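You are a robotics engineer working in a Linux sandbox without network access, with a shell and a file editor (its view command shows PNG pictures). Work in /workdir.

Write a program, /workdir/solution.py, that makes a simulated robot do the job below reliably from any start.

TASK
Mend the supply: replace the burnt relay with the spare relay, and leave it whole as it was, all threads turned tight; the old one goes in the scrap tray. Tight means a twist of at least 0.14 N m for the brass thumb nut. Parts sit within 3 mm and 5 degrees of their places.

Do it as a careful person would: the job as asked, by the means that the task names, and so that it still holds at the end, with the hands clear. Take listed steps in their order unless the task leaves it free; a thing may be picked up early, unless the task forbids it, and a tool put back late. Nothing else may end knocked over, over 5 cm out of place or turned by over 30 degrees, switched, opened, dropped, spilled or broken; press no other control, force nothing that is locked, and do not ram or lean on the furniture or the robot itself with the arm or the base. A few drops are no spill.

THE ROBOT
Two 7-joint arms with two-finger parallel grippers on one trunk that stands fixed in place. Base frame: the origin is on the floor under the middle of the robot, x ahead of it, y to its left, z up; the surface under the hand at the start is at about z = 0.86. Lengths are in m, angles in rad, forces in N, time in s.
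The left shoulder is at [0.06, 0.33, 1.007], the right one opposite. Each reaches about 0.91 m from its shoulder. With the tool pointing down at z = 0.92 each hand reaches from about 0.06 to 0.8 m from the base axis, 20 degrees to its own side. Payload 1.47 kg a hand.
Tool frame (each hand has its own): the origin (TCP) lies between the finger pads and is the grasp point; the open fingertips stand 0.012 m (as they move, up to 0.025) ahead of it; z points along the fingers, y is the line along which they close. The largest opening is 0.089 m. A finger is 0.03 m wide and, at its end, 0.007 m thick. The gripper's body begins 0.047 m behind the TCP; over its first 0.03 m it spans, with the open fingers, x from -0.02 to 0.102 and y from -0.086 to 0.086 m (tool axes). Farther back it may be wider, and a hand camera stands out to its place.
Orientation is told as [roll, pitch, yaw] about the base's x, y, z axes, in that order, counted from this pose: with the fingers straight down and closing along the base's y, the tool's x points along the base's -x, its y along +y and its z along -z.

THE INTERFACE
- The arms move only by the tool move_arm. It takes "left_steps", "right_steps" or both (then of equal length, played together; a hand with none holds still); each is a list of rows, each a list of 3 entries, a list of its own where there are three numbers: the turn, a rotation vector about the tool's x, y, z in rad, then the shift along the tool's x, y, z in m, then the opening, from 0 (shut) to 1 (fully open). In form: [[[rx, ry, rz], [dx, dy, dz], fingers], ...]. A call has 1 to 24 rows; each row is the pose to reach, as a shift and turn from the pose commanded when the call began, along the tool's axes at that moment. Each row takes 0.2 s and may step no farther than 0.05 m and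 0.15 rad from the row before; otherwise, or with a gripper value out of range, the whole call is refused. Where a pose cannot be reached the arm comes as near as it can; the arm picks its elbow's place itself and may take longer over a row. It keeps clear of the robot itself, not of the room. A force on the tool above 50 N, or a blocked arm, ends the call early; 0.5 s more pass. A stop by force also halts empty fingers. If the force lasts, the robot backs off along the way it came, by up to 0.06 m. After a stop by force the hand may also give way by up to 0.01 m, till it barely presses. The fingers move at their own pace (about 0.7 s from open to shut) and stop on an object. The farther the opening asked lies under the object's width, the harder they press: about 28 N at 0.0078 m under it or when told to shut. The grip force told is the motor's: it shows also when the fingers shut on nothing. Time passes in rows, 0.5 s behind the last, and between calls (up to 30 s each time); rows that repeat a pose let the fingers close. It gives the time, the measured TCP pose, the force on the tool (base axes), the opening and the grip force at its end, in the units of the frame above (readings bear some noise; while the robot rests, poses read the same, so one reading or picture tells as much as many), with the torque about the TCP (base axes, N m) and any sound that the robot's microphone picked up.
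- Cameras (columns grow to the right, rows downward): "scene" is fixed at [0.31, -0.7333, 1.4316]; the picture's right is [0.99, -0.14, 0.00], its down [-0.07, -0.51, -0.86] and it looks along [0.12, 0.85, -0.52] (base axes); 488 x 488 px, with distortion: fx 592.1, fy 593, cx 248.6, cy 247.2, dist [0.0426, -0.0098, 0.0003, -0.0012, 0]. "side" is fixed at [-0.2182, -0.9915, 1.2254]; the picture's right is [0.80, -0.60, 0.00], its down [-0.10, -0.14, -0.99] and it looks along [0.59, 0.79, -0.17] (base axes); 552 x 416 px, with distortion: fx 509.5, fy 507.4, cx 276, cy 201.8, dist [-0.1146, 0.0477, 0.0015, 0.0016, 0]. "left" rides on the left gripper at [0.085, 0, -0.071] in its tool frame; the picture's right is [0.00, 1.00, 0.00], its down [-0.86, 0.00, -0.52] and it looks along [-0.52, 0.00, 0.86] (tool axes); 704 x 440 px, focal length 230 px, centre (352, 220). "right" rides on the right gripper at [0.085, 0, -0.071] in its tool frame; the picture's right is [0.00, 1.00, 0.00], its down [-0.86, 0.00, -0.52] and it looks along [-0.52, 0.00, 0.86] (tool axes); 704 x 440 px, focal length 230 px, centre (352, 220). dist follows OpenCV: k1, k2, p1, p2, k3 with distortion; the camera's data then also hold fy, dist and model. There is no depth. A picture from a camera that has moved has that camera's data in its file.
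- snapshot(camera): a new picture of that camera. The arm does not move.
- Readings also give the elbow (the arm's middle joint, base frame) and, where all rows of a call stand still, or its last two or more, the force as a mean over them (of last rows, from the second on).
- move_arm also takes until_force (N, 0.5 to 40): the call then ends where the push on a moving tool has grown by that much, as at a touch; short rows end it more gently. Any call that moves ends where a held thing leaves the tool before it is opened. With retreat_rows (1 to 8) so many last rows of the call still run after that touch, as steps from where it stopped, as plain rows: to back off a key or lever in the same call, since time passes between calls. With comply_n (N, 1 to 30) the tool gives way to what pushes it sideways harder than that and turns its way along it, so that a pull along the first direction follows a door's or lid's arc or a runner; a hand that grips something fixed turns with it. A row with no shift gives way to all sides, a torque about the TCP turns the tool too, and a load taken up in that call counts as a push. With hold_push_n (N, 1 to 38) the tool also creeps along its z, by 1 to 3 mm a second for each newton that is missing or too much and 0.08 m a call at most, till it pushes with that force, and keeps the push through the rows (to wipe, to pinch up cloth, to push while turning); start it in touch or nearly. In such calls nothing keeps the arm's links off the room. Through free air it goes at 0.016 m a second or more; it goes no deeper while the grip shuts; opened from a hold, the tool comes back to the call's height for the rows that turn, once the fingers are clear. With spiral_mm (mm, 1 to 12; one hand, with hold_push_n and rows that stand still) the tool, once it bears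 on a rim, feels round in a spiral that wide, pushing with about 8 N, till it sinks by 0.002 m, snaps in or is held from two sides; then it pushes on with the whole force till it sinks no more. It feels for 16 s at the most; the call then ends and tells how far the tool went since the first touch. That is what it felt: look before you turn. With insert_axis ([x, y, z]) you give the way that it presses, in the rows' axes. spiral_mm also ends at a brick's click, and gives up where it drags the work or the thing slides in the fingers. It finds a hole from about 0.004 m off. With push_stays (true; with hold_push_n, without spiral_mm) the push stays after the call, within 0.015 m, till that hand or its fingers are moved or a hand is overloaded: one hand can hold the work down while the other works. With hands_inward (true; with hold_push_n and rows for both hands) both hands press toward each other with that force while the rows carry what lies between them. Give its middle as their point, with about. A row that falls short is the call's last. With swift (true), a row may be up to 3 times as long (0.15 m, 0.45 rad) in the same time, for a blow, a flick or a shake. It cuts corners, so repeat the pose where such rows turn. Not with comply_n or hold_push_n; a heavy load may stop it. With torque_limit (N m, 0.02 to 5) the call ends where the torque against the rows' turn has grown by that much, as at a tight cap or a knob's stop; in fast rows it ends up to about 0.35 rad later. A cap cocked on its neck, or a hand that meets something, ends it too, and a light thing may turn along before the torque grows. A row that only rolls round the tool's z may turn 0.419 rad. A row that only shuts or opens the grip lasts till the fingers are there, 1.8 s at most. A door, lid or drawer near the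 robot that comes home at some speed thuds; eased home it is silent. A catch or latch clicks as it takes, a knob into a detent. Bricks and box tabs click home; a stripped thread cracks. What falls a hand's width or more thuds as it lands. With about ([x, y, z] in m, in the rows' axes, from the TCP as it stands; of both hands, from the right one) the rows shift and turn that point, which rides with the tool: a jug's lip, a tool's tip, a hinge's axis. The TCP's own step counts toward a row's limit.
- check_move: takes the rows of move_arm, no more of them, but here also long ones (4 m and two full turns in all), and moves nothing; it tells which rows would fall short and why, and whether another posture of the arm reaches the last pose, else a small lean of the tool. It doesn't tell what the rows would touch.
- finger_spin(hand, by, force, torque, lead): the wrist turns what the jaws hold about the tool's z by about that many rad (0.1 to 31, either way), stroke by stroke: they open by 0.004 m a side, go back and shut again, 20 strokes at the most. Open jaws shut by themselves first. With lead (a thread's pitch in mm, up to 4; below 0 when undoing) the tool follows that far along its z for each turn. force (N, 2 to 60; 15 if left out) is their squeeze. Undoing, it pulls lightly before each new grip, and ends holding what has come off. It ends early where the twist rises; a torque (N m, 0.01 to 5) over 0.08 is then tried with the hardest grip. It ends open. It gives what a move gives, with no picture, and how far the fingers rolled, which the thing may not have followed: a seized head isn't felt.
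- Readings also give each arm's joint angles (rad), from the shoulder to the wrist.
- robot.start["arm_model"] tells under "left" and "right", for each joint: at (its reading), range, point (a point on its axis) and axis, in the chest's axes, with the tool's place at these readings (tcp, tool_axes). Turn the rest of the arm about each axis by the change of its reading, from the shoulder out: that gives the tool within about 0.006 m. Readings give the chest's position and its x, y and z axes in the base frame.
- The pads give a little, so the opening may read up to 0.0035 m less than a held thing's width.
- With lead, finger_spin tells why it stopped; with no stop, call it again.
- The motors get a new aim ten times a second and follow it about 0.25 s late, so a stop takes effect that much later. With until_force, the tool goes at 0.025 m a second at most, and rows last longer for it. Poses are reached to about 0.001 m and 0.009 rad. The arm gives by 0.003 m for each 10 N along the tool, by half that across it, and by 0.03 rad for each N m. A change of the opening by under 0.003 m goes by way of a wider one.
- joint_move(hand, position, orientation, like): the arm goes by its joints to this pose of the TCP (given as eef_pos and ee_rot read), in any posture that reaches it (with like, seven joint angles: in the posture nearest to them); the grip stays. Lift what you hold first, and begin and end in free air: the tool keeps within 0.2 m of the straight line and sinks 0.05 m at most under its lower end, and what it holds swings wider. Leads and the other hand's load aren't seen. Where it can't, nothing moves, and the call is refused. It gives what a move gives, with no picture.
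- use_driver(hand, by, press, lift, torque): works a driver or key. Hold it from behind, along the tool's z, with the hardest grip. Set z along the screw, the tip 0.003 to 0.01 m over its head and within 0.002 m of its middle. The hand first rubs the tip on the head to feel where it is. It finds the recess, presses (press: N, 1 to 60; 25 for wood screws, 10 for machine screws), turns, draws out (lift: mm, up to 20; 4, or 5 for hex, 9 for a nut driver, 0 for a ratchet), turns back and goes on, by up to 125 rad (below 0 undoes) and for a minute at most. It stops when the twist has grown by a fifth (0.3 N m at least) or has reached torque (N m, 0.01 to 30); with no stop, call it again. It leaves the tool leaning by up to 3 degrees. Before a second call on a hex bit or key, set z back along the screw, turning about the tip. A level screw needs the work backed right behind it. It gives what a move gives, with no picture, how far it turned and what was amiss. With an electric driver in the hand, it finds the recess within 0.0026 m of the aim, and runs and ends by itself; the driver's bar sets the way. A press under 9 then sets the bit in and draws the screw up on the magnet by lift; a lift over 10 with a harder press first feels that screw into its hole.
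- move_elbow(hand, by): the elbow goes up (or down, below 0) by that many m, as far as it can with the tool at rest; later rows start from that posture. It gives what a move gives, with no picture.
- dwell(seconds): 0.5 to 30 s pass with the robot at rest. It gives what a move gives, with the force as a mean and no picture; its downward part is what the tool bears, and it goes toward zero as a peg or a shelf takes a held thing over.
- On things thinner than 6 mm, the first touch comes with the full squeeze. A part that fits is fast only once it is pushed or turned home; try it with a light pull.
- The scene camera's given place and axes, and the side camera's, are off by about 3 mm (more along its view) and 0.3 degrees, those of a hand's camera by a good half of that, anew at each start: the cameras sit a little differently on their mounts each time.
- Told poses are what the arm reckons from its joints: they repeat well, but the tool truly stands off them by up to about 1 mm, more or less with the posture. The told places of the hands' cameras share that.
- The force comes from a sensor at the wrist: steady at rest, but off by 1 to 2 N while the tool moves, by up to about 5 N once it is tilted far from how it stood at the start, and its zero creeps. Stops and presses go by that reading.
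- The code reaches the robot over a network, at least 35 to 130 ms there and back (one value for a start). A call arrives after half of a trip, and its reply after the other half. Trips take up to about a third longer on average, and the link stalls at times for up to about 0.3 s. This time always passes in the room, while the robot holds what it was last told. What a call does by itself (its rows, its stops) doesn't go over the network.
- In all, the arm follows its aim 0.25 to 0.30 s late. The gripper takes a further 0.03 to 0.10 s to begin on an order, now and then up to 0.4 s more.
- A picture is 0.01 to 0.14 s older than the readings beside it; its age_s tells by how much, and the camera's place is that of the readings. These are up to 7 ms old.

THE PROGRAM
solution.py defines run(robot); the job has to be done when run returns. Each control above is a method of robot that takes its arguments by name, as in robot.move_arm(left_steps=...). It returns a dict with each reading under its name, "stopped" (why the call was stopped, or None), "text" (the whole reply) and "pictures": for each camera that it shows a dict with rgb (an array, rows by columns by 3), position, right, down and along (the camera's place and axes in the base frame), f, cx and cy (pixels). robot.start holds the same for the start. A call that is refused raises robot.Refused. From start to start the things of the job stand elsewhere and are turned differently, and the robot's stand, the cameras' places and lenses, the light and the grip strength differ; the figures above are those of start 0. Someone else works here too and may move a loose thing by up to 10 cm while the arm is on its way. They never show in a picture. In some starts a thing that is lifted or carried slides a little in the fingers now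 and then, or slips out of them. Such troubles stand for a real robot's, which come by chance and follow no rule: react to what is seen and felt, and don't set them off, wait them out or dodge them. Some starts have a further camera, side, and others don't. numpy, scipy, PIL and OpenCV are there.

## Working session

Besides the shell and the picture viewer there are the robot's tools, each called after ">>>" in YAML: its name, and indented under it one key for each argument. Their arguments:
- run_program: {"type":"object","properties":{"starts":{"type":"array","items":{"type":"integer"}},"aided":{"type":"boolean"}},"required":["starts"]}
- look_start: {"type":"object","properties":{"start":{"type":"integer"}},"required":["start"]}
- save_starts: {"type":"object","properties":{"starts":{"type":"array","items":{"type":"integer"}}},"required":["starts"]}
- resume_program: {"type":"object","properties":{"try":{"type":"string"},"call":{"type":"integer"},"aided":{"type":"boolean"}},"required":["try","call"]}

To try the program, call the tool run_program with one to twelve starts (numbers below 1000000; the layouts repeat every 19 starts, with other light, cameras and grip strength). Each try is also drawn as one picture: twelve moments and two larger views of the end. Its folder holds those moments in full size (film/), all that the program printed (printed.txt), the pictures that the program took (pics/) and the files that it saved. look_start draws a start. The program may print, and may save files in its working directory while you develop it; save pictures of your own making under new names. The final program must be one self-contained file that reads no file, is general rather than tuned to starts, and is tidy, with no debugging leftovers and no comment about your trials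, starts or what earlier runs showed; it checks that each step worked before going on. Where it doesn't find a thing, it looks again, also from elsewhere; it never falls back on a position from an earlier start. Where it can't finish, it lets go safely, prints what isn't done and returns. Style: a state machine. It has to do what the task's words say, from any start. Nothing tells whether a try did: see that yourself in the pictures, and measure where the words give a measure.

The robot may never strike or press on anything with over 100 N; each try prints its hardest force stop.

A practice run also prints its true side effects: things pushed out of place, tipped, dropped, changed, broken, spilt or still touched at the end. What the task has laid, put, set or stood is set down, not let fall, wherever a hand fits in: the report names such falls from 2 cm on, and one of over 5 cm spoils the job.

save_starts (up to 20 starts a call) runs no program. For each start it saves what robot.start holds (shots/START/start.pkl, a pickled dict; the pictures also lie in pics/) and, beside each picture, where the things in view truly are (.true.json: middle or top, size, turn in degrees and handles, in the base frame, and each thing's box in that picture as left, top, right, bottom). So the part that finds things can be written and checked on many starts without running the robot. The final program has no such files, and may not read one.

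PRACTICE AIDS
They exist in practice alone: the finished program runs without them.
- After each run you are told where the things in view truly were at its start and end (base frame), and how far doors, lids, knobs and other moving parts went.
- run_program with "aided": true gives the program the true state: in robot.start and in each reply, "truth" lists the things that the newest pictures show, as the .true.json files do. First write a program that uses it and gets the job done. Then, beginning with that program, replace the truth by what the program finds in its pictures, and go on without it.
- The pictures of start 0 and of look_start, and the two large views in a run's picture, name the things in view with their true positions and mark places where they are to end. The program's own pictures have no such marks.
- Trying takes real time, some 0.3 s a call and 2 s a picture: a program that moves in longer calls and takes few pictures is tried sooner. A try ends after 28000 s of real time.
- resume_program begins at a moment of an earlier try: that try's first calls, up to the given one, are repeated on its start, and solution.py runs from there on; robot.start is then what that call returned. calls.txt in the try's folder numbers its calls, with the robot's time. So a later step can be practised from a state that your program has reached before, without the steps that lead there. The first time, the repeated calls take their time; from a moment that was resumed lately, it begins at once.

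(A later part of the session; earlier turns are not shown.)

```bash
            arm.rise(0.015, 0.003)
            raise Setback("the spare relay did not go into its socket")
        self.let_go(arm)
        self.spare.status = Status.FITTED
        view = self.look_at_supply_from_above(arm)
        fit = THE_SPARE.near(view, self.spare.pose, 0.002, 0.0, (0.001, 0.001, 0.01, 1e-6, 1e-6, 0.05))
        return State.FIT_COVER

    def look_at_supply_from_above(self, arm):
        arm.travel(arm.within_reach(level(*self.supply[:2, 3], CARRY_HEIGHT + 0.02, yaw_of(arm.tool)) @ DOWN))
        return self.look_at_supply(arm)

    def fit_cover(self):
        arm, goal = self.fetch(self.cover, [self.seat_of(self.cover)])
        above = at_height(goal @ arm.grasp, CARRY_HEIGHT + 0.02)
        beside = min((above @ pose((0, side * 0.17, 0)) for side in (-1, 1)),
                     key=lambda tool: tool[0, 3] + 9 * (abs(arm.twist(tool)) > FULL_TWIST))
        arm.travel(arm.within_reach(beside))
        self.look_at_supply(arm)
        arm.travel(at_height(self.seat_of(self.cover) @ arm.grasp, CARRY_HEIGHT))
        self.look_at_load(arm, arm.look())
        seated = self.seat_of(self.cover) @ arm.grasp
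        self.descend(arm, shifted(seated, z=0.022))
        arm.ease_to(shifted(seated, z=0.016))
        arm.feel_down(0.02)
        if arm.tool[2, 3] - seated[2, 3] > 0.002:
            arm.play([np.eye(4)] * 2, hold_push_n=5.0, spiral_mm=3.0)
        if arm.tool[2, 3] - seated[2, 3] > 0.002:
            arm.rise(0.018, 0.003)
            raise Setback("the cover did not go over the studs")
        self.let_go(arm)
        self.cover.status = Status.FITTED
        self.look_at_supply(arm)
        self.nuts.sort(key=lambda nut: self.nearest_arm(self.seat_of(nut)) is not arm)
        self.nut = self.nuts[0]
        return State.START_NUT

    def start_nut(self):
        nut = self.nut
        arm, _ = self.fetch(nut, [self.seat_of(nut) @ level(0, 0, 0, k * math.pi / 2) for k in range(4)])
        arm.travel(arm.with_twist((*self.seat_of(nut)[:2, 3], CARRY_HEIGHT), STROKE / 2))
        self.look_at_supply(arm)
        self.descend(arm, shifted(self.nut_seated(arm), z=0.022))
        self.look_at_supply(arm)
        self.look_at_load(arm, arm.look())
        seated = self.nut_seated(arm)
        arm.ease_to(shifted(seated, z=0.0125))
        arm.feel_down(0.014)
        if arm.tool[2, 3] - seated[2, 3] > THREAD_START + 0.0025:
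            arm.play([np.eye(4)] * 2, hold_push_n=4.0, spiral_mm=3.0)
        if abs(arm.tool[2, 3] - seated[2, 3] - THREAD_START) > 0.0025:
            arm.rise(0.015, 0.003)
            raise Setback("the nut did not go onto its stud")
        arm.unload()
        nut.status, nut.pose = Status.FITTED, self.seat_of(nut)
        arm.roll(STROKE, PITCH * STROKE / (2 * math.pi))
        arm.set_fingers(0.034)
        return State.TIGHTEN_NUT

    def nut_seated(self, arm):
        """The tool's pose with the held nut at its seat."""
        held = arm.tool @ inverse(arm.grasp)
        return level(*self.seat_of(self.nut)[:3, 3], yaw_of(held)) @ arm.grasp

    def tighten_nut(self):
        nut = self.nut
        arm = self.over_nut(nut, STROKE / 2)
        for stroke in range(10):
            arm.set_fingers(nut.grip[0] - 0.0035)
            seated = arm.roll(STROKE, torque_limit=0.06)["stopped"]
            arm.set_fingers(0.034)
            arm.roll(arm.twist(arm.tool) - STROKE / 2)
            if seated and stroke > 4:
                break
        for torque in (0.24, 0.2, 0.17):
            reply = arm.call("finger_spin", hand=arm.name, by=7.0, lead=1000 * PITCH, torque=torque)
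            if "torque asked for" in reply["text"]:
                break
        else:
            raise Setback("the nut does not get tight")
        arm.set_fingers(0.034)
        arm.withdraw()
        view = self.look_at_supply(arm)
        fit = A_NUT.near(view, nut.pose, 0.001, 0.0, (0.0005, 0.0005, 0.01, 1e-6, 1e-6, 1e-6))
        self.tight.append(nut)
        if nut is self.nuts[0]:
            self.nut = self.nuts[1]
            return State.START_NUT
        return State.INSPECT

    def inspect(self):
        return State.DONE

    def finish(self):
        for arm in self.arms:
            arm.park()
        print("finished", [(part.name, part.status.name) for part in self.parts], len(self.tight))


def run(robot):
    Job(robot).run()
EOF
python3 - <<'EOF'
s=open('/workdir/src/b_view.py').read()
s=s.replace('''    def _bench_colour(''','''    def without(self, points):
        """A copy in which such a body is left out."""
        view = copy.copy(self)
        view.clear = self.clear.copy()
        view.mask(points)
        return view

    def _bench_colour(''')
open('/workdir/src/b_view.py','w').write(s)
s=open('/workdir/src/a_base.py').read()
s=s.replace("import math\n","import copy\nimport math\n")
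open('/workdir/src/a_base.py','w').write(s)
s=open('/workdir/src/d_find.py').read()
s=s.replace('''

class BenchMap:''','''
# How a part may have shifted between the pads.
IN_THE_FINGERS = {
    THE_COVER: ANY_WAY,
    THE_SPARE: (0.002, 0.002, 0.003, 0.03, 0.03, 0.005),
    THE_BURNT: (0.002, 0.002, 0.003, 0.03, 0.03, 0.005),
    A_NUT: (0.002, 0.002, 0.0007, 0.005, 0.005, 1e-6),
}


class BenchMap:''')
s=s.replace('''    def room(self):''','''    def strike(self, place):
        """Give up a place that turned out not to be bare."""
        self.votes[gap_to(place, (0.03, 0.03), self.grid.points) == 0] = -np.inf

    def room(self):''')
open('/workdir/src/d_find.py','w').write(s)
EOF
cat > dev/wrap.py <<'EOF'


# ===== development wrapper (not part of the final program) =====
import sys as _sys, json as _json, traceback as _tb, time as _time, pickle as _pickle
_LOG = None
def _log(*a):
    print(*a, file=_LOG, flush=True)
def _sh(T): return f"[{T[0,3]:.4f} {T[1,3]:.4f} {T[2,3]:.4f} yaw {math.degrees(yaw_of(T)):.2f} tilt {math.degrees(tilt_of(T)):.2f}]"
class _Proxy:
    def __init__(s, robot):
        s.r = robot; s.start = robot.start; s.Refused = robot.Refused; s.truth = {}; s.n = 0; s.pics = 0; s.clock = 0; s.job = None
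        s.note(robot.start)
    def note(s, r):
        seen = {}
        for t in r.get('truth') or []:
            seen.setdefault(t['name'], []).append(t)
        for name, ts in seen.items():
            if name in ('scrap', 'supply leaflet', 'black tool tray'): continue
            now = [(t['centre'], t['yaw'], t['tilt']) for t in ts]
            s.truth[name] = now
    def __getattr__(s, name):
        f = getattr(s.r, name)
        def call(**k):
            try: r = f(**k)
            except s.Refused as e:
                _log('   REFUSED', name, e); raise
            s.n += 1; s.clock = r['clock']; s.note(r)
            h = k.get('hand') or ('left' if 'left_steps' in k or k.get('camera') == 'left' else 'right')
            opt = {a: b for a, b in k.items() if a not in ('left_steps', 'right_steps', 'hand', 'like', 'position', 'orientation')}
            if name == 'move_arm':
                last = k[h + '_steps'][-1]; opt['n'] = len(k[h + '_steps']); opt['rz'] = round(last[0][2], 3); opt['d'] = [round(1000 * x, 1) for x in last[1]]; opt['o'] = round(last[2] * 88.8, 1)
            if name == 'snapshot':
                s.pics += 1
                _log(f"  {s.n} t={r['clock']} SNAP#{s.pics} {k['camera']} truth", {a[:11]: b for a, b in s.truth.items() if any(t['name'] == a for t in r.get('truth') or [])})
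            elif name != 'dwell':
                _log(f"  {s.n} t={r['clock']} {name[:5]} {h[0]} {opt} p={r[h+'_eef_pos']} r={r[h+'_ee_rot']} F={r[h+'_ft_force']} M={r[h+'_moment']} w={r[h+'_gripper_width']} g={r[h+'_gripper_force']}" + (f" el={r['left_elbow'][1]}" if h == 'left' else ''))
            for ln in r['text'].split('\n'):
                if ln.strip() and not any(ln.startswith(x) for x in ('clock', 'left_', 'right_', 'chest', 'left joints', 'right joints', 'stops so far')): _log('      >', ln[:260])
            return r
        return call
def _trace(cls, name, fmt):
    f = getattr(cls, name)
    def g(*a, **k):
        r = f(*a, **k); _log('    ' + fmt(r, *a, **k)); return r
    setattr(cls, name, g)
_KN = {id(v): k for k, v in list(globals().items()) if isinstance(v, Kind)}
_run = run
def run(robot):
    global _LOG, print
    _LOG = open('log.txt', 'w'); proxy = _Proxy(robot); meta = open('views.jsonl', 'w')
    _print = print
    def print(*a, file=None, **k):
        _print(*a, file=_LOG, flush=True)
        if file is None: _print(f"t={proxy.clock}", *a)
    _near = Kind.near; depth = [0]
    def near(self, view, where, *a, **k):
        fit = _near(self, view, where, *a, **k)
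        if not depth[0]: _log('    near', _KN[id(self)], 'from', _sh(where), '->', f"{_sh(fit.pose)} s={fit.support:.2f} n={fit.seen:.0f} d={1000*fit.doubt:.2f}" if fit else 'NONE')
        return fit
    Kind.near = near
    _any = Kind.anywhere
    def anywhere(self, view, *a):
        depth[0] += 1
        try: return _any(self, view, *a)
        finally: depth[0] -= 1
    Kind.anywhere = anywhere
    _look = Arm.look
    def look(self):
        v = _look(self)
        meta.write(_json.dumps(dict(pic=proxy.pics, call=proxy.n, hand=self.name, width=self.width, tool=self.tool.tolist(), mount=None if self.mount is None else self.mount.tolist(), load=self.load and self.load.name, grasp=None if self.grasp is None else self.grasp.tolist(), truth=proxy.truth, state=proxy.state, supply=None if proxy.job.supply is None else proxy.job.supply.tolist())) + '\n'); meta.flush()
        return v
    Arm.look = look
    _trace(Workbench, 'search', lambda r, s, name, *a, **k: f"search {name} -> {_sh(r)}")
    _trace(Workbench, 'free_place', lambda r, s, part, *a: f"free_place {part.name} -> {_sh(r)}")
    _trace(Workbench, 'choose_grasp', lambda r, s, part, *a: f"grasp {part.name} {r[0].name} {_sh(r[1])}")
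    _trace(Workbench, 'look_at_load', lambda r, s, arm, *a: f"load {r} in tool {_sh(inverse(arm.grasp))}")
    _trace(Workbench, 'calibrate', lambda r, s, arm: f"mount {arm.name} {np.round(arm.mount[:3,3]*1000,2)} {np.round(turn_of(arm.mount)*1000,1)}")
    for st in State:
        if hasattr(Job, st.name.lower()):
            def mk(f, st):
                def g(self):
                    proxy.state = st.name; proxy.job = self; _log(f"=== {st.name} t={proxy.clock} call {proxy.n}"); return f(self)
                return g
            setattr(Job, st.name.lower(), mk(getattr(Job, st.name.lower()), st))
    try: _run(proxy)
    except Exception:
        _log(_tb.format_exc()); _print(_tb.format_exc()[-600:])
    _log('END', proxy.clock, proxy.truth)
    if proxy.job is not None: cv2.imwrite('map.png', (np.clip(proxy.job.map.votes, 0, 5) * 50).astype(np.uint8)[::-1, ::-1])
EOF
cat > build.sh <<'EOF'
#!/bin/bash
cd /workdir
if [ "$1" = final ]; then cat src/*.py > solution.py; else cat src/*.py dev/wrap.py > solution.py; fi
python3 -c "import ast;ast.parse(open('solution.py').read())" && python3 -c "import solution" && wc -l solution.py
EOF
chmod +x build.sh; ./build.sh
cat > dev/t_plan.py <<'EOF'
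import glob,sys,time
for _f in sorted(glob.glob('/workdir/src/*.py')): exec(compile(open(_f).read(),_f,'exec'))
sys.path.insert(0,'/workdir/dev')
from truth import *
def sh(T): return f"({T[0,3]:.3f},{T[1,3]:.3f},{math.degrees(yaw_of(T)):.0f})"
class R: pass
for s in map(int,sys.argv[1:]):
    r=R(); r.start=start(s); j=Job(r); t0=time.time()
    try:
        j.find_supply(j.first_views)
        for p in (j.tray,j.spare): j.find_loose(p,j.first_views)
        for v in j.first_views: j.add_to_map(v)
        t1=time.time()
        arm,g=j.choose_grasp(j.cover,[j.cover.pose]); j.cover_place=j.free_place(j.cover,[arm],g)
        o=f"{s} sup {sh(j.supply)} cover {arm.name[0]} {sh(j.cover_place)}"
        for n in j.nuts:
            a=j.nearest_arm(n.pose); n.status=Status.HELD; st=a.strain(a.with_twist(n.pose[:3,3],0)); n.pose=j.free_place(n,[a,a],NUT_GRASPS[0]); n.status=Status.LOOSE; o+=f" nut {a.name[0]}{st:.1f} {sh(n.pose)}"
        j.cover.status=Status.LOOSE; j.cover.pose=j.cover_place
        side=1 if abs(wrap(yaw_of(j.supply)-truth(s)['supply cover'][0]['yaw']))<1 else -1
        j.burnt.seat=j.spare.seat=level(side*SOCKET_X,0,SOCKET_SEAT); j.place_supply(j.supply)
        G=j.places_in_tray(); a,g=j.choose_grasp(j.burnt,G); ok=min(a.strain(x@g) for x in G); o+=f" | burnt {a.name[0]} {math.degrees(yaw_of(g)):.0f}/{tilt_of(g):.2f} {ok:.1f}"
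        if ok==math.inf: o+=' via '+sh(j.free_place(j.burnt,[a,j.nearest_arm(G[0])],g))
        seat=j.seat_of(j.spare); G=[seat,seat@level(0,0,0,math.pi)]; a,g=j.choose_grasp(j.spare,G); ok=min(a.strain(x@g) for x in G); o+=f" | spare {a.name[0]} {math.degrees(yaw_of(g)):.0f}/{tilt_of(g):.2f} {ok:.1f} cl {j.clearance(j.spare,j.spare.pose@g,0.042):.3f}"
        if ok==math.inf or tilt_of(g)>0.1: o+=' via '+sh(j.free_place(j.spare,[a,j.nearest_arm(G[0])],g))
        print(o,f"{t1-t0:.1f}s {time.time()-t1:.1f}s",flush=True)
    except Exception as e: print(s,'EXC',repr(e))
EOF
(python3 dev/t_plan.py 0 1 2 3 4 5 6 7 8 9 > /tmp/a.txt 2>&1 & python3 dev/t_plan.py 10 11 12 13 14 15 16 17 18 > /tmp/b.txt 2>&1; wait; cat /tmp/a.txt /tmp/b.txt)
```

```text
1498 solution.py
0 sup (0.497,-0.070,68) cover r (0.390,-0.318,-45) nut r0.0 (0.342,-0.030,-0) nut r0.0 (0.310,-0.126,-0) | burnt r -0/0.00 0.0 | spare r -90/0.00 0.0 cl 0.028 2.4s 0.2s
1 sup (0.567,0.040,83) cover r (0.454,-0.206,-0) nut l0.0 (0.422,0.162,-0) nut r0.0 (0.390,-0.046,-0) | burnt l -0/0.00 0.0 | spare l -90/0.00 0.0 cl 0.022 2.4s 0.3s
2 sup (0.645,-0.045,76) cover r (0.534,-0.270,90) nut l2.5 (0.502,0.034,-0) nut r0.0 (0.502,-0.046,-0) | burnt r -0/0.00 inf via (0.486,0.114,-0) | spare r 180/0.00 0.0 cl 0.054 2.4s 0.4s
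3 sup (0.594,0.038,95) cover r (0.486,-0.190,90) nut l0.0 (0.454,0.034,-0) nut r0.0 (0.502,-0.382,45) | burnt l 180/0.00 0.0 | spare r -0/0.00 0.0 cl 0.029 2.8s 0.3s
4 sup (0.620,-0.102,96) cover r (0.502,-0.302,135) nut r0.0 (0.534,0.098,-0) nut r0.0 (0.454,-0.094,-0) | burnt r 180/0.00 inf via (0.438,0.114,180) | spare r -0/0.00 0.0 cl 0.078 2.6s 0.6s
5 sup (0.544,-0.006,153) cover r (0.694,-0.238,-0) nut r0.0 (0.422,-0.126,-0) nut r0.0 (0.422,-0.222,-0) | burnt l -0/0.00 0.0 | spare r -0/0.00 0.0 cl 0.034 2.6s 0.2s
6 sup (0.579,-0.113,64) cover r (0.486,-0.334,90) nut r0.0 (0.454,-0.014,-0) nut r0.0 (0.486,-0.526,-0) | burnt r -0/0.00 1.4 | spare r -0/0.00 0.0 cl 0.037 2.4s 0.2s
7 sup (0.572,-0.018,106) cover r (0.518,-0.302,135) nut r0.0 (0.422,-0.078,-0) nut r0.0 (0.406,0.018,-0) | burnt l 180/0.00 0.0 | spare r 180/0.00 0.0 cl 0.017 2.6s 0.2s
8 sup (0.503,-0.177,77) cover r (0.454,-0.510,-0) nut r0.0 (0.374,-0.030,-0) nut r0.0 (0.374,-0.334,45) | burnt r -0/0.00 0.0 | spare r -0/0.00 0.0 cl 0.017 2.5s 0.2s
9 sup (0.508,-0.170,99) cover r (0.342,-0.238,90) nut r0.0 (0.358,-0.014,-0) nut r0.0 (0.470,-0.446,-0) | burnt r 180/0.00 0.0 | spare r -90/0.00 0.0 cl 0.027 2.5s 0.3s
10 sup (0.454,0.068,158) cover r (0.454,-0.270,-135) nut r0.0 (0.342,-0.062,-0) nut r0.0 (0.422,-0.094,-0) | burnt l -0/0.00 0.0 | spare r 180/0.00 0.0 cl 0.050 2.3s 0.2s
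11 EXC Setback('there is no free place for the cover')
12 sup (0.650,0.105,75) cover l (0.534,-0.110,45) nut l0.0 (0.502,0.178,-0) nut l0.0 (0.470,0.050,-0) | burnt l -0/0.00 0.0 | spare r -0/0.00 inf cl 0.047 via (0.438,-0.030,-0) 2.7s 0.6s
13 sup (0.587,-0.188,67) cover r (0.518,-0.430,45) nut r0.0 (0.470,-0.046,-0) nut r0.0 (0.422,-0.158,-0) | burnt r -0/0.00 0.0 | spare r -0/0.00 0.0 cl 0.036 2.4s 0.2s
14 sup (0.507,0.034,111) cover r (0.454,-0.286,135) nut r0.0 (0.374,-0.062,-0) nut r0.0 (0.358,0.018,-0) | burnt l 180/0.00 0.0 | spare r 180/0.00 0.0 cl 0.017 2.7s 0.2s
15 sup (0.470,-0.154,129) cover r (0.614,0.018,90) nut r0.0 (0.374,-0.286,45) nut r0.0 (0.358,-0.366,45) | burnt r 180/0.00 0.0 | spare r 180/0.00 0.0 cl 0.033 2.6s 0.2s
16 sup (0.532,0.032,119) cover r (0.470,-0.238,90) nut r0.0 (0.406,0.194,-0) nut r0.0 (0.406,-0.046,-0) | burnt l 180/0.00 0.0 | spare r -0/0.00 0.0 cl 0.055 2.6s 0.2s
17 sup (0.548,-0.060,69) cover r (0.454,-0.286,90) nut r0.0 (0.422,0.066,-0) nut r0.0 (0.406,-0.014,-0) | burnt l -0/0.00 0.0 | spare r 180/0.00 0.0 cl 0.028 2.4s 0.2s
18 sup (0.492,-0.038,100) cover r (0.390,-0.350,135) nut r0.0 (0.326,-0.014,-0) nut r0.0 (0.342,-0.126,-0) | burnt r 180/0.00 0.0 | spare r 180/0.00 0.0 cl 0.015 2.6s 0.2s
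```

>>> run_program:
  starts: [0,12]
  aided: true

```text
start 0: the program ran to its end; ended at 17 s after 7 calls; force stops 0; side effects: none; picture: runs/014_start0/film.png
truly, at the start (base frame, m): bench supply case middle [0.492, -0.072, 0.898], turned -112.0 degrees; supply cover middle [0.499, -0.075, 0.935], turned -112.0 degrees; spare relay middle [0.47, -0.222, 0.881], turned 164.0 degrees; brass thumb nut middle [0.531, 0.005, 0.933], turned -112.0 degrees; brass thumb nut middle [0.467, -0.155, 0.933], turned -112.0 degrees; scrap top [0.399, 0.13, 0.864], turned -90.0 degrees; scrap tray middle [0.399, 0.13, 0.875], turned -90.0 degrees; supply leaflet middle [0.746, 0.048, 0.993], turned -91.0 degrees
truly, at the end (base frame, m): bench supply case middle [0.492, -0.072, 0.898], turned -112.0 degrees; supply cover middle [0.499, -0.075, 0.935], turned -112.0 degrees; spare relay middle [0.47, -0.222, 0.881], turned 164.0 degrees; brass thumb nut middle [0.531, 0.005, 0.933], turned -112.0 degrees; brass thumb nut middle [0.467, -0.155, 0.933], turned -112.0 degrees; scrap top [0.399, 0.13, 0.864], turned -90.0 degrees; scrap tray middle [0.399, 0.13, 0.875], turned -90.0 degrees; supply leaflet middle [0.746, 0.048, 0.993], turned -91.0 degrees
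 **k)); return r
  File "solution.py", line 886, in calibrate
    views.append(arm.look())
                 ~~~~~~~~^^
  File "solution.py", line 1478, in look
    v = _look(self)
  File "solution.py", line 771, in look
    return self.view(self.call("snapshot", camera=self.name)["pictures"][self.name])
                     ~~~~~~~~~^^^^^^^^^^^^^^^^^^^^^^^^^^^^^^
  File "solution.py", line 620, in call
    reply = getattr(self.robot, control)(**arguments)
  File "solution.py", line 1436, in call
    s.n += 1; s.clock = r['clock']; s.note(r)
                        ~^^^^^^^^^
KeyError: 'clock'

start 12: the program ran to its end; ended at 18 s after 8 calls; force stops 0; side effects: none; picture: runs/014_start12/film.png
truly, at the start (base frame, m): bench supply case middle [0.645, 0.107, 0.898], turned -105.0 degrees; supply cover middle [0.653, 0.105, 0.935], turned -105.0 degrees; spare relay middle [0.628, -0.198, 0.881], turned -42.0 degrees; brass thumb nut middle [0.675, 0.188, 0.933], turned -105.0 degrees; brass thumb nut middle [0.631, 0.022, 0.933], turned -105.0 degrees; scrap top [0.549, 0.33, 0.864], turned -90.0 degrees; scrap tray middle [0.549, 0.33, 0.875], turned -90.0 degrees
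truly, at the end (base frame, m): bench supply case middle [0.645, 0.107, 0.898], turned -105.0 degrees; supply cover middle [0.653, 0.105, 0.935], turned -105.0 degrees; spare relay middle [0.628, -0.198, 0.881], turned -42.0 degrees; brass thumb nut middle [0.675, 0.188, 0.933], turned -105.0 degrees; brass thumb nut middle [0.631, 0.022, 0.933], turned -105.0 degrees; scrap top [0.549, 0.33, 0.864], turned -90.0 degrees; supply leaflet middle [0.9, 0.148, 0.993], turned -100.0 degrees; scrap tray middle [0.549, 0.33, 0.875], turned -90.0 degrees
 **k)); return r
  File "solution.py", line 886, in calibrate
    views.append(arm.look())
                 ~~~~~~~~^^
  File "solution.py", line 1478, in look
    v = _look(self)
  File "solution.py", line 771, in look
    return self.view(self.call("snapshot", camera=self.name)["pictures"][self.name])
                     ~~~~~~~~~^^^^^^^^^^^^^^^^^^^^^^^^^^^^^^
  File "solution.py", line 620, in call
    reply = getattr(self.robot, control)(**arguments)
  File "solution.py", line 1436, in call
    s.n += 1; s.clock = r['clock']; s.note(r)
                        ~^^^^^^^^^
KeyError: 'clock'
```

```bash
cd /workdir; cat runs/014_start0/printed.txt runs/014_start12/printed.txt; grep -E "^===|END" runs/014_start0/log.txt | cut -c1-600;  grep -E "^===|END" runs/014_start12/log.txt | cut -c1-600
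```

```text
 **k)); return r
  File "solution.py", line 886, in calibrate
    views.append(arm.look())
                 ~~~~~~~~^^
  File "solution.py", line 1478, in look
    v = _look(self)
  File "solution.py", line 771, in look
    return self.view(self.call("snapshot", camera=self.name)["pictures"][self.name])
                     ~~~~~~~~~^^^^^^^^^^^^^^^^^^^^^^^^^^^^^^
  File "solution.py", line 620, in call
    reply = getattr(self.robot, control)(**arguments)
  File "solution.py", line 1436, in call
    s.n += 1; s.clock = r['clock']; s.note(r)
                        ~^^^^^^^^^
KeyError: 'clock'

 **k)); return r
  File "solution.py", line 886, in calibrate
    views.append(arm.look())
                 ~~~~~~~~^^
  File "solution.py", line 1478, in look
    v = _look(self)
  File "solution.py", line 771, in look
    return self.view(self.call("snapshot", camera=self.name)["pictures"][self.name])
                     ~~~~~~~~~^^^^^^^^^^^^^^^^^^^^^^^^^^^^^^
  File "solution.py", line 620, in call
    reply = getattr(self.robot, control)(**arguments)
  File "solution.py", line 1436, in call
    s.n += 1; s.clock = r['clock']; s.note(r)
                        ~^^^^^^^^^
KeyError: 'clock'

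=== SURVEY t=0 call 0
END 16.5 {'bench supply case': [([0.492, -0.072, 0.898], -112.0, 0)], 'supply cover': [([0.499, -0.075, 0.935], -112.0, 0)], 'spare relay': [([0.47, -0.222, 0.881], 164.0, 0)], 'brass thumb nut': [([0.531, 0.005, 0.933], -112.0, 0), ([0.467, -0.155, 0.933], -112.0, 0)], 'scrap tray': [([0.399, 0.13, 0.875], -90.0, 0)]}
=== SURVEY t=0 call 0
END 17.7 {'bench supply case': [([0.645, 0.107, 0.898], -105.0, 0)], 'supply cover': [([0.653, 0.105, 0.935], -105.0, 0)], 'spare relay': [([0.628, -0.198, 0.881], -42.0, 0)], 'brass thumb nut': [([0.675, 0.188, 0.933], -105.0, 0), ([0.631, 0.022, 0.933], -105.0, 0)], 'scrap tray': [([0.549, 0.33, 0.875], -90.0, 0)]}
```

```bash
cd /workdir; sed -i "s/s.n += 1; s.clock = r\['clock'\]/s.n += 1; s.clock = r.get('clock', s.clock)/; s/{s.n} t={r\['clock'\]} SNAP/{s.n} t={s.clock} SNAP/; s/for ln in r\['text'\].split('\\\\n'):/for ln in ([] if name == 'snapshot' else r['text'].split('\\\\n')):/" dev/wrap.py; ./build.sh; grep -n "for ln in" dev/wrap.py; cat runs/014_start0/log.txt | head -20 | cut -c1-250
```

```text
1498 solution.py
37:            for ln in ([] if name == 'snapshot' else r['text'].split('\n')):
=== SURVEY t=0 call 0
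    search supply -> [0.4966 -0.0703 0.9240 yaw 68.07 tilt 0.00]
    search scrap tray -> [0.3978 0.1305 0.8600 yaw 90.00 tilt 0.00]
    search spare relay -> [0.4678 -0.2186 0.8600 yaw 161.46 tilt 0.00]
    grasp cover right [0.0000 0.0000 0.0300 yaw -0.00 tilt 0.00]
  1 t=6.9 joint l {} p=[0.3855, 0.2321, 1.2177] r=[0.003, -0.004, 2.768] F=[0.0, 0.0, 0.0] M=[-0.03, -0.01, 0.01] w=0.0888 g=0.2 el=0.3441
  2 t=10.5 joint l {} p=[0.3998, 0.3401, 1.2701] r=[0.002, -0.002, -0.71] F=[-0.1, 0.3, -0.4] M=[-0.04, -0.02, 0.0] w=0.0888 g=0.0 el=0.327
  3 t=11.8 move_ r {'n': 1, 'rz': 0.0, 'd': [0.0, 0.0, 0.0], 'o': 35.0} p=[0.3338, -0.2048, 1.171] r=[0.0, 0.0, -0.002] F=[-0.1, 0.0, 0.0] M=[-0.01, -0.01, 0.0] w=0.0348 g=0.0
  4 t=14.1 joint r {} p=[0.4148, -0.1372, 1.1102] r=[0.0, 0.0, -0.14] F=[0.1, 0.0, 0.1] M=[-0.01, 0.01, 0.01] w=0.0348 g=0.0
  5 t=15.4 joint r {} p=[0.496, -0.0695, 1.0498] r=[-0.003, 0.003, -0.307] F=[-0.3, 0.3, -0.1] M=[-0.04, -0.05, 0.01] w=0.0348 g=0.0
Traceback (most recent call last):
  File "solution.py", line 1494, in run
    try: _run(proxy)
         ~~~~^^^^^^^
  File "solution.py", line 1409, in run
    Job(robot).run()
    ~~~~~~~~~~~~~~^^
  File "solution.py", line 1155, in run
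    state = getattr(self, state.name.lower())()
  File "solution.py", line 1491, in g
```

>>> run_program:
  starts: [0,12]
  aided: true

```text
start 0: the program ran to its end; ended at 277 s after 137 calls; force stops 0; side effects: none; picture: runs/015_start0/film.png
truly, at the start (base frame, m): bench supply case middle [0.492, -0.072, 0.898], turned -112.0 degrees; supply cover middle [0.499, -0.075, 0.935], turned -112.0 degrees; spare relay middle [0.47, -0.222, 0.881], turned 164.0 degrees; brass thumb nut middle [0.531, 0.005, 0.933], turned -112.0 degrees; brass thumb nut middle [0.467, -0.155, 0.933], turned -112.0 degrees; scrap top [0.399, 0.13, 0.864], turned -90.0 degrees; scrap tray middle [0.399, 0.13, 0.875], turned -90.0 degrees; supply leaflet middle [0.746, 0.048, 0.993], turned -91.0 degrees
truly, at the end (base frame, m): bench supply case middle [0.491, -0.072, 0.898], turned -112.0 degrees; supply cover middle [0.499, -0.075, 0.935], turned -112.0 degrees; spare relay middle [0.47, -0.222, 0.881], turned 164.0 degrees; brass thumb nut middle [0.341, -0.031, 0.866], turned -23.0 degrees; brass thumb nut middle [0.467, -0.155, 0.933], turned -112.0 degrees; scrap top [0.399, 0.13, 0.864], turned -90.0 degrees
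t=148.0 UNDO_NUT: the supply has moved.
t=167.6 UNDO_NUT: the supply has moved.
t=187.4 UNDO_NUT: the supply has moved.
t=207.1 UNDO_NUT: the supply has moved.
t=226.8 UNDO_NUT: the supply has moved.
t=246.9 UNDO_NUT: the supply has moved.
t=266.5 UNDO_NUT: the supply has moved.
t=276.6 finished [('cover', 'FITTED'), ('nut', 'LOOSE'), ('nut', 'FITTED'), ('burnt relay', 'FITTED'), ('spare relay', 'LOOSE'), ('scrap tray', 'LOOSE')] 0

start 12: the program ran to its end; ended at 557 s after 371 calls; force stops 0; side effects: ps relay is still touched; picture: runs/015_start12/film.png
truly, at the start (base frame, m): bench supply case middle [0.645, 0.107, 0.898], turned -105.0 degrees; supply cover middle [0.653, 0.105, 0.935], turned -105.0 degrees; spare relay middle [0.628, -0.198, 0.881], turned -42.0 degrees; brass thumb nut middle [0.675, 0.188, 0.933], turned -105.0 degrees; brass thumb nut middle [0.631, 0.022, 0.933], turned -105.0 degrees; scrap top [0.549, 0.33, 0.864], turned -90.0 degrees; scrap tray middle [0.549, 0.33, 0.875], turned -90.0 degrees
truly, at the end (base frame, m): bench supply case middle [0.645, 0.107, 0.898], turned -105.0 degrees; supply cover middle [0.533, -0.11, 0.871], turned -135.0 degrees; spare relay middle [0.4, 0.341, 1.243], turned -41.0 degrees; brass thumb nut middle [0.502, 0.178, 0.866], turned 28.0 degrees; brass thumb nut middle [0.469, 0.05, 0.866], turned 48.0 degrees; burnt relay middle [0.548, 0.331, 0.885], turned 135.0 degrees; scrap top [0.549, 0.33, 0.864], turned -90.0 degrees; scrap tray middle [0.549, 0.33, 0.875], turned -90.0 degrees
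t=424.2 PLUG_SPARE: the spare relay did not go into its socket.
t=445.3 PLUG_SPARE: the spare relay did not go into its socket.
t=465.6 PLUG_SPARE: the spare relay did not go into its socket.
t=486.2 PLUG_SPARE: the spare relay did not go into its socket.
t=504.8 PLUG_SPARE: the spare relay did not go into its socket.
t=525.3 PLUG_SPARE: the spare relay did not go into its socket.
t=547.7 PLUG_SPARE: the spare relay did not go into its socket.
t=556.8 finished [('cover', 'LOOSE'), ('nut', 'LOOSE'), ('nut', 'LOOSE'), ('burnt relay', 'SCRAPPED'), ('spare relay', 'HELD'), ('scrap tray', 'LOOSE')] 0
```

```bash
cd /workdir; grep -E "^===|END" runs/015_start0/log.txt | cut -c1-600;  grep -E "^===|END" runs/015_start12/log.txt | cut -c1-600
```

```text
=== SURVEY t=0 call 0
=== UNDO_NUT t=29.9 call 18
=== PARK_NUT t=112.5 call 66
=== UNDO_NUT t=128.8 call 77
=== UNDO_NUT t=148.0 call 86
=== UNDO_NUT t=167.6 call 94
=== UNDO_NUT t=187.4 call 102
=== UNDO_NUT t=207.1 call 110
=== UNDO_NUT t=226.8 call 118
=== UNDO_NUT t=246.9 call 126
END 276.6 {'bench supply case': [([0.491, -0.072, 0.898], -112.0, 0)], 'supply cover': [([0.499, -0.075, 0.935], -112.0, 0)], 'spare relay': [([0.47, -0.222, 0.881], 164.0, 0)], 'brass thumb nut': [([0.341, -0.031, 0.866], -23.0, 0), ([0.467, -0.155, 0.933], -112.0, 0)], 'scrap tray': [([0.399, 0.13, 0.875], -90.0, 0)], 'black wall adapter': [([0.953, 0.0, 1.03], -90.0, 90)]}
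=== SURVEY t=0 call 0
=== UNDO_NUT t=30.6 call 19
=== PARK_NUT t=117.3 call 67
=== UNDO_NUT t=137.5 call 78
=== PARK_NUT t=221.1 call 125
=== LIFT_COVER t=241.9 call 136
=== PARK_COVER t=256.4 call 148
=== PULL_RELAY t=271.9 call 159
=== SCRAP_RELAY t=293.8 call 174
=== PLUG_SPARE t=314.5 call 188
=== PLUG_SPARE t=424.2 call 266
=== PLUG_SPARE t=445.3 call 283
=== PLUG_SPARE t=465.6 call 300
=== PLUG_SPARE t=486.2 call 317
=== PLUG_SPARE t=504.8 call 332
=== PLUG_SPARE t=525.3 call 349
END 556.8 {'bench supply case': [([0.645, 0.107, 0.898], -105.0, 0)], 'supply cover': [([0.533, -0.11, 0.871], -135.0, 0)], 'spare relay': [([0.4, 0.341, 1.243], -41.0, 1)], 'brass thumb nut': [([0.502, 0.178, 0.866], 28.0, 0), ([0.469, 0.05, 0.866], 48.0, 0)], 'scrap tray': [([0.549, 0.33, 0.875], -90.0, 0)], 'burnt relay': [([0.548, 0.331, 0.885], 135.0, 0)], 'orange desoldering pump': [([0.885, -0.434, 0.874], -82.0, 0)], 'grey banana plug': [([0.796, -0.553, 0.864], -90.0, 11)]}
```

```bash
cd /workdir && wc -l src/*.py dev/*.py && cat build.sh && cat src/a_base.py src/b_view.py
```

```text
  108 src/a_base.py
  106 src/b_view.py
  192 src/c_shape.py
  171 src/d_find.py
  195 src/e_arm.py
  637 src/f_job.py
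   33 dev/common.py
   17 dev/e1.py
   23 dev/e10.py
   38 dev/e11.py
   12 dev/e2.py
   29 dev/e3.py
   25 dev/e4.py
   22 dev/e5.py
   23 dev/e6.py
   35 dev/e7.py
   50 dev/e8.py
   33 dev/e9.py
   16 dev/mont.py
   13 dev/ortho.py
   62 dev/plib.py
   20 dev/rect.py
   26 dev/t_plan.py
   10 dev/t_survey.py
   10 dev/truth.py
   89 dev/wrap.py
 1995 total
#!/bin/bash
cd /workdir
if [ "$1" = final ]; then cat src/*.py > solution.py; else cat src/*.py dev/wrap.py > solution.py; fi
python3 -c "import ast;ast.parse(open('solution.py').read())" && python3 -c "import solution" && wc -l solution.py
"""Replace the burnt relay of a bench supply with the spare one.

The job runs as a state machine over what is known of the parts (see Job).  Each
part is found by fitting a model of its edges to the pictures.  It is looked at
again just before it is gripped or set down, and every step is checked by sight
or touch before the next one begins.
"""
import copy
import math
from collections import Counter, namedtuple
from enum import Enum, auto

import cv2
import numpy as np
from scipy import ndimage
from scipy.optimize import least_squares
from scipy.spatial.transform import Rotation

# ---------------------------------------------------------------------- sizes
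# Lengths are in metres.  A part's frame has its origin in the middle of its
# underside, with z up and x along the supply's long side.

BENCH = 0.86                        # height of the bench top
CASE = (0.200, 0.120, 0.064)
WALL = 0.003
COVER = (0.200, 0.120, 0.003)
HANDLE = (0.060, 0.014, 0.020)
STUD_X, STUD_TOP = 0.086, 0.077     # the studs, in the case's frame
SOCKET_X, SOCKET_SEAT = 0.036, 0.0137   # a relay that is plugged in, likewise
RELAY = (0.021, 0.028, 0.0415)      # with its pins
PINS = 0.0065
NUT_RADIUS, NUT_HEIGHT = 0.011, 0.013
PITCH = 0.0008
TRAY = (0.130, 0.100, 0.030)
TRAY_FLOOR = 0.004

HANDS = ("right", "left")
SHOULDER = {"right": np.array([0.06, -0.33, 1.007]), "left": np.array([0.06, 0.33, 1.007])}
FULL_OPENING = 0.0888
DOWN = np.diag([-1.0, 1.0, -1.0, 1.0])      # the tool's axes at zero roll, pitch and yaw


# ---------------------------------------------------------------------- poses

def pose(position=(0, 0, 0), turn=(0, 0, 0)):
    """A 4 x 4 pose from a position and a rotation vector."""
    matrix = np.eye(4)
    matrix[:3, :3] = Rotation.from_rotvec(turn).as_matrix()
    matrix[:3, 3] = position
    return matrix


def level(x, y, z, yaw=0.0):
    return pose((x, y, z), (0, 0, yaw))


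def shifted(matrix, x=0.0, y=0.0, z=0.0):
    """The pose moved along the base's axes."""
    return pose((x, y, z)) @ matrix


def at_height(matrix, z):
    return shifted(matrix, z=z - matrix[2, 3])


def levelled(matrix, z):
    return level(matrix[0, 3], matrix[1, 3], z, yaw_of(matrix))


def inverse(matrix):
    return np.linalg.inv(matrix)


def carry(matrix, points):
    """Points of a frame, told in the frame that holds it."""
    return np.asarray(points, float) @ matrix[:3, :3].T + matrix[:3, 3]


def turn_of(matrix):
    return Rotation.from_matrix(matrix[:3, :3]).as_rotvec()


def yaw_of(matrix):
    return math.atan2(-matrix[0, 1], matrix[1, 1])


def tilt_of(matrix):
    return math.acos(min(1.0, abs(matrix[2, 2])))


def wrap(angle, period=2 * math.pi):
    return (angle + period / 2) % period - period / 2


def apart(a, b):
    """The level distance between two poses."""
    return float(np.linalg.norm(a[:2, 3] - b[:2, 3]))


def corners(low, high):
    return np.array([(x, y, z) for x in (low[0], high[0]) for y in (low[1], high[1])
                     for z in (low[2], high[2])])


def fingertip_lead(opening):
    """How far the fingertips stand ahead of the TCP; the fingers swing on links."""
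    return math.sqrt(0.055 ** 2 - (opening / 2 - 0.0089) ** 2) - 0.030


# ------------------------------------------------------------------- pictures

class View:
    """A picture with its camera.  Its colours are scaled so that the bench is white."""

    def __init__(self, picture, mount=None, opening=None, tool=None):
        axes = np.column_stack([picture[key] for key in ("right", "down", "along")])
        self.told = pose(picture["position"], Rotation.from_matrix(axes).as_rotvec())
        self.camera = self.told if mount is None else self.told @ mount
        self.focal = np.array([picture["f"], picture.get("fy", picture["f"])])
        self.centre = np.array([picture["cx"], picture["cy"]]) - 0.5
        self.distortion = picture.get("dist")
        self.tool = tool
        rgb = np.asarray(picture["rgb"], np.float32) / 255
        self.clear = np.ones(rgb.shape[:2], np.uint8)
        if tool is not None:
            self._mask_gripper(opening)
        self.rgb = cv2.GaussianBlur(rgb / self._bench_colour(rgb), (0, 0), 0.6)

    def _mask_gripper(self, opening):
        tip, inner = fingertip_lead(opening), opening / 2
        for side in (-1, 1):
            pad = corners((-0.016, inner - 0.001, tip + 0.001), (0.016, inner + 0.008, tip - 0.04))
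            heel = corners((-0.016, inner + 0.005, tip - 0.035), (0.016, inner + 0.017, tip - 0.04))
            joint = corners((-0.018, inner + 0.003, tip - 0.037), (0.018, inner + 0.023, tip - 0.064))
            root = corners((-0.018, 0.012, -0.075), (0.018, 0.056, -0.085))
            for hull in (np.vstack([pad, heel]), np.vstack([joint, root])):
                self.mask(carry(self.tool, hull * (1, side, 1)))
        self.clear[int(0.88 * len(self.clear)):] = 0

    def mask(self, points):
        """Leave out what lies behind the convex body with these corners."""
        outline = cv2.convexHull(np.round(self.project(points)).astype(np.int32))
        cv2.fillConvexPoly(self.clear, outline, 0)
        cv2.polylines(self.clear, [outline], True, 0, 2)

    def without(self, points):
        """A copy in which such a body is left out."""
        view = copy.copy(self)
        view.clear = self.clear.copy()
        view.mask(points)
        return view

    def _bench_colour(self, rgb):
        """The commonest bright colour where the bench should be."""
        x, y = np.meshgrid(np.arange(0.35, 0.75, 0.006), np.arange(-0.5, 0.35, 0.006))
        pixels = self.project(np.stack([x.ravel(), y.ravel(), np.full(x.size, BENCH)], -1))
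        pixels = pixels[self.sees(pixels)]
        colours = sample(rgb, pixels) if len(pixels) > 300 else rgb[self.clear > 0]
        brightness = colours.sum(1)
        colours = colours[brightness >= 0.6 * np.percentile(brightness, 85)]
        return np.maximum(np.median(colours, 0), 0.05).astype(np.float32)

    def project(self, points, camera=None):
        """Pixels of points; those behind the camera come to lie far outside the picture."""
        local = carry(inverse(self.camera if camera is None else camera), points)
        ahead = local[..., 2:] > 1e-3
        plane = np.where(ahead, local[..., :2] / np.where(ahead, local[..., 2:], 1.0), 9.0)
        plane = np.clip(plane, -9.0, 9.0)
        if self.distortion is not None:
            k1, k2, p1, p2, k3 = self.distortion
            x, y = plane[..., 0], plane[..., 1]
            r2 = x * x + y * y
            gain = 1 + r2 * (k1 + r2 * (k2 + r2 * k3))
            bent = np.stack([x * gain + 2 * p1 * x * y + p2 * (r2 + 2 * x * x),
                             y * gain + 2 * p2 * x * y + p1 * (r2 + 2 * y * y)], -1)
            plane = np.where(r2[..., None] < 1.0, bent, 9.0)
        return plane * self.focal + self.centre

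    def sees(self, pixels):
        rows, columns = self.clear.shape
        u, v = np.round(pixels[..., 0]).astype(int), np.round(pixels[..., 1]).astype(int)
        inside = (u >= 2) & (u < columns - 2) & (v >= 2) & (v < rows - 2)
        return inside & (self.clear[np.clip(v, 0, rows - 1), np.clip(u, 0, columns - 1)] > 0)

    def from_above(self, grid, z):
        """The picture laid onto a level plane, and where on it the picture holds."""
        pixels = self.project(np.dstack([grid.points, np.full(grid.shape, z)])).astype(np.float32)
        return cv2.remap(self.rgb, pixels, None, cv2.INTER_LINEAR), self.sees(pixels)

    def pixel_size(self, point):
        return float(np.linalg.norm(point - self.camera[:3, 3]) / self.focal[0])


class Grid:
    """Square cells over a level rectangle; rows run along x and columns along y."""

    def __init__(self, low, high, step):
        self.low, self.step = np.array(low, float), step
        axes = [np.arange(a, b, step) for a, b in zip(low, high)]
        self.points = np.stack(np.meshgrid(*axes, indexing="ij"), -1)
        self.shape = self.points.shape[:2]

    def read(self, values, points):
        """The values of the cells at these points, and zero outside the grid."""
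        cells = (np.moveaxis(np.asarray(points)[..., :2] - self.low, -1, 0)) / self.step
        return ndimage.map_coordinates(values.astype(np.float32), cells, order=1)


def sample(image, pixels):
    """The colours at any array of pixels, interpolated."""
    where = [pixels[..., 1], pixels[..., 0]]
    return np.stack([ndimage.map_coordinates(image[..., k], where, order=1, mode="nearest")
                     for k in range(image.shape[2])], -1)
```

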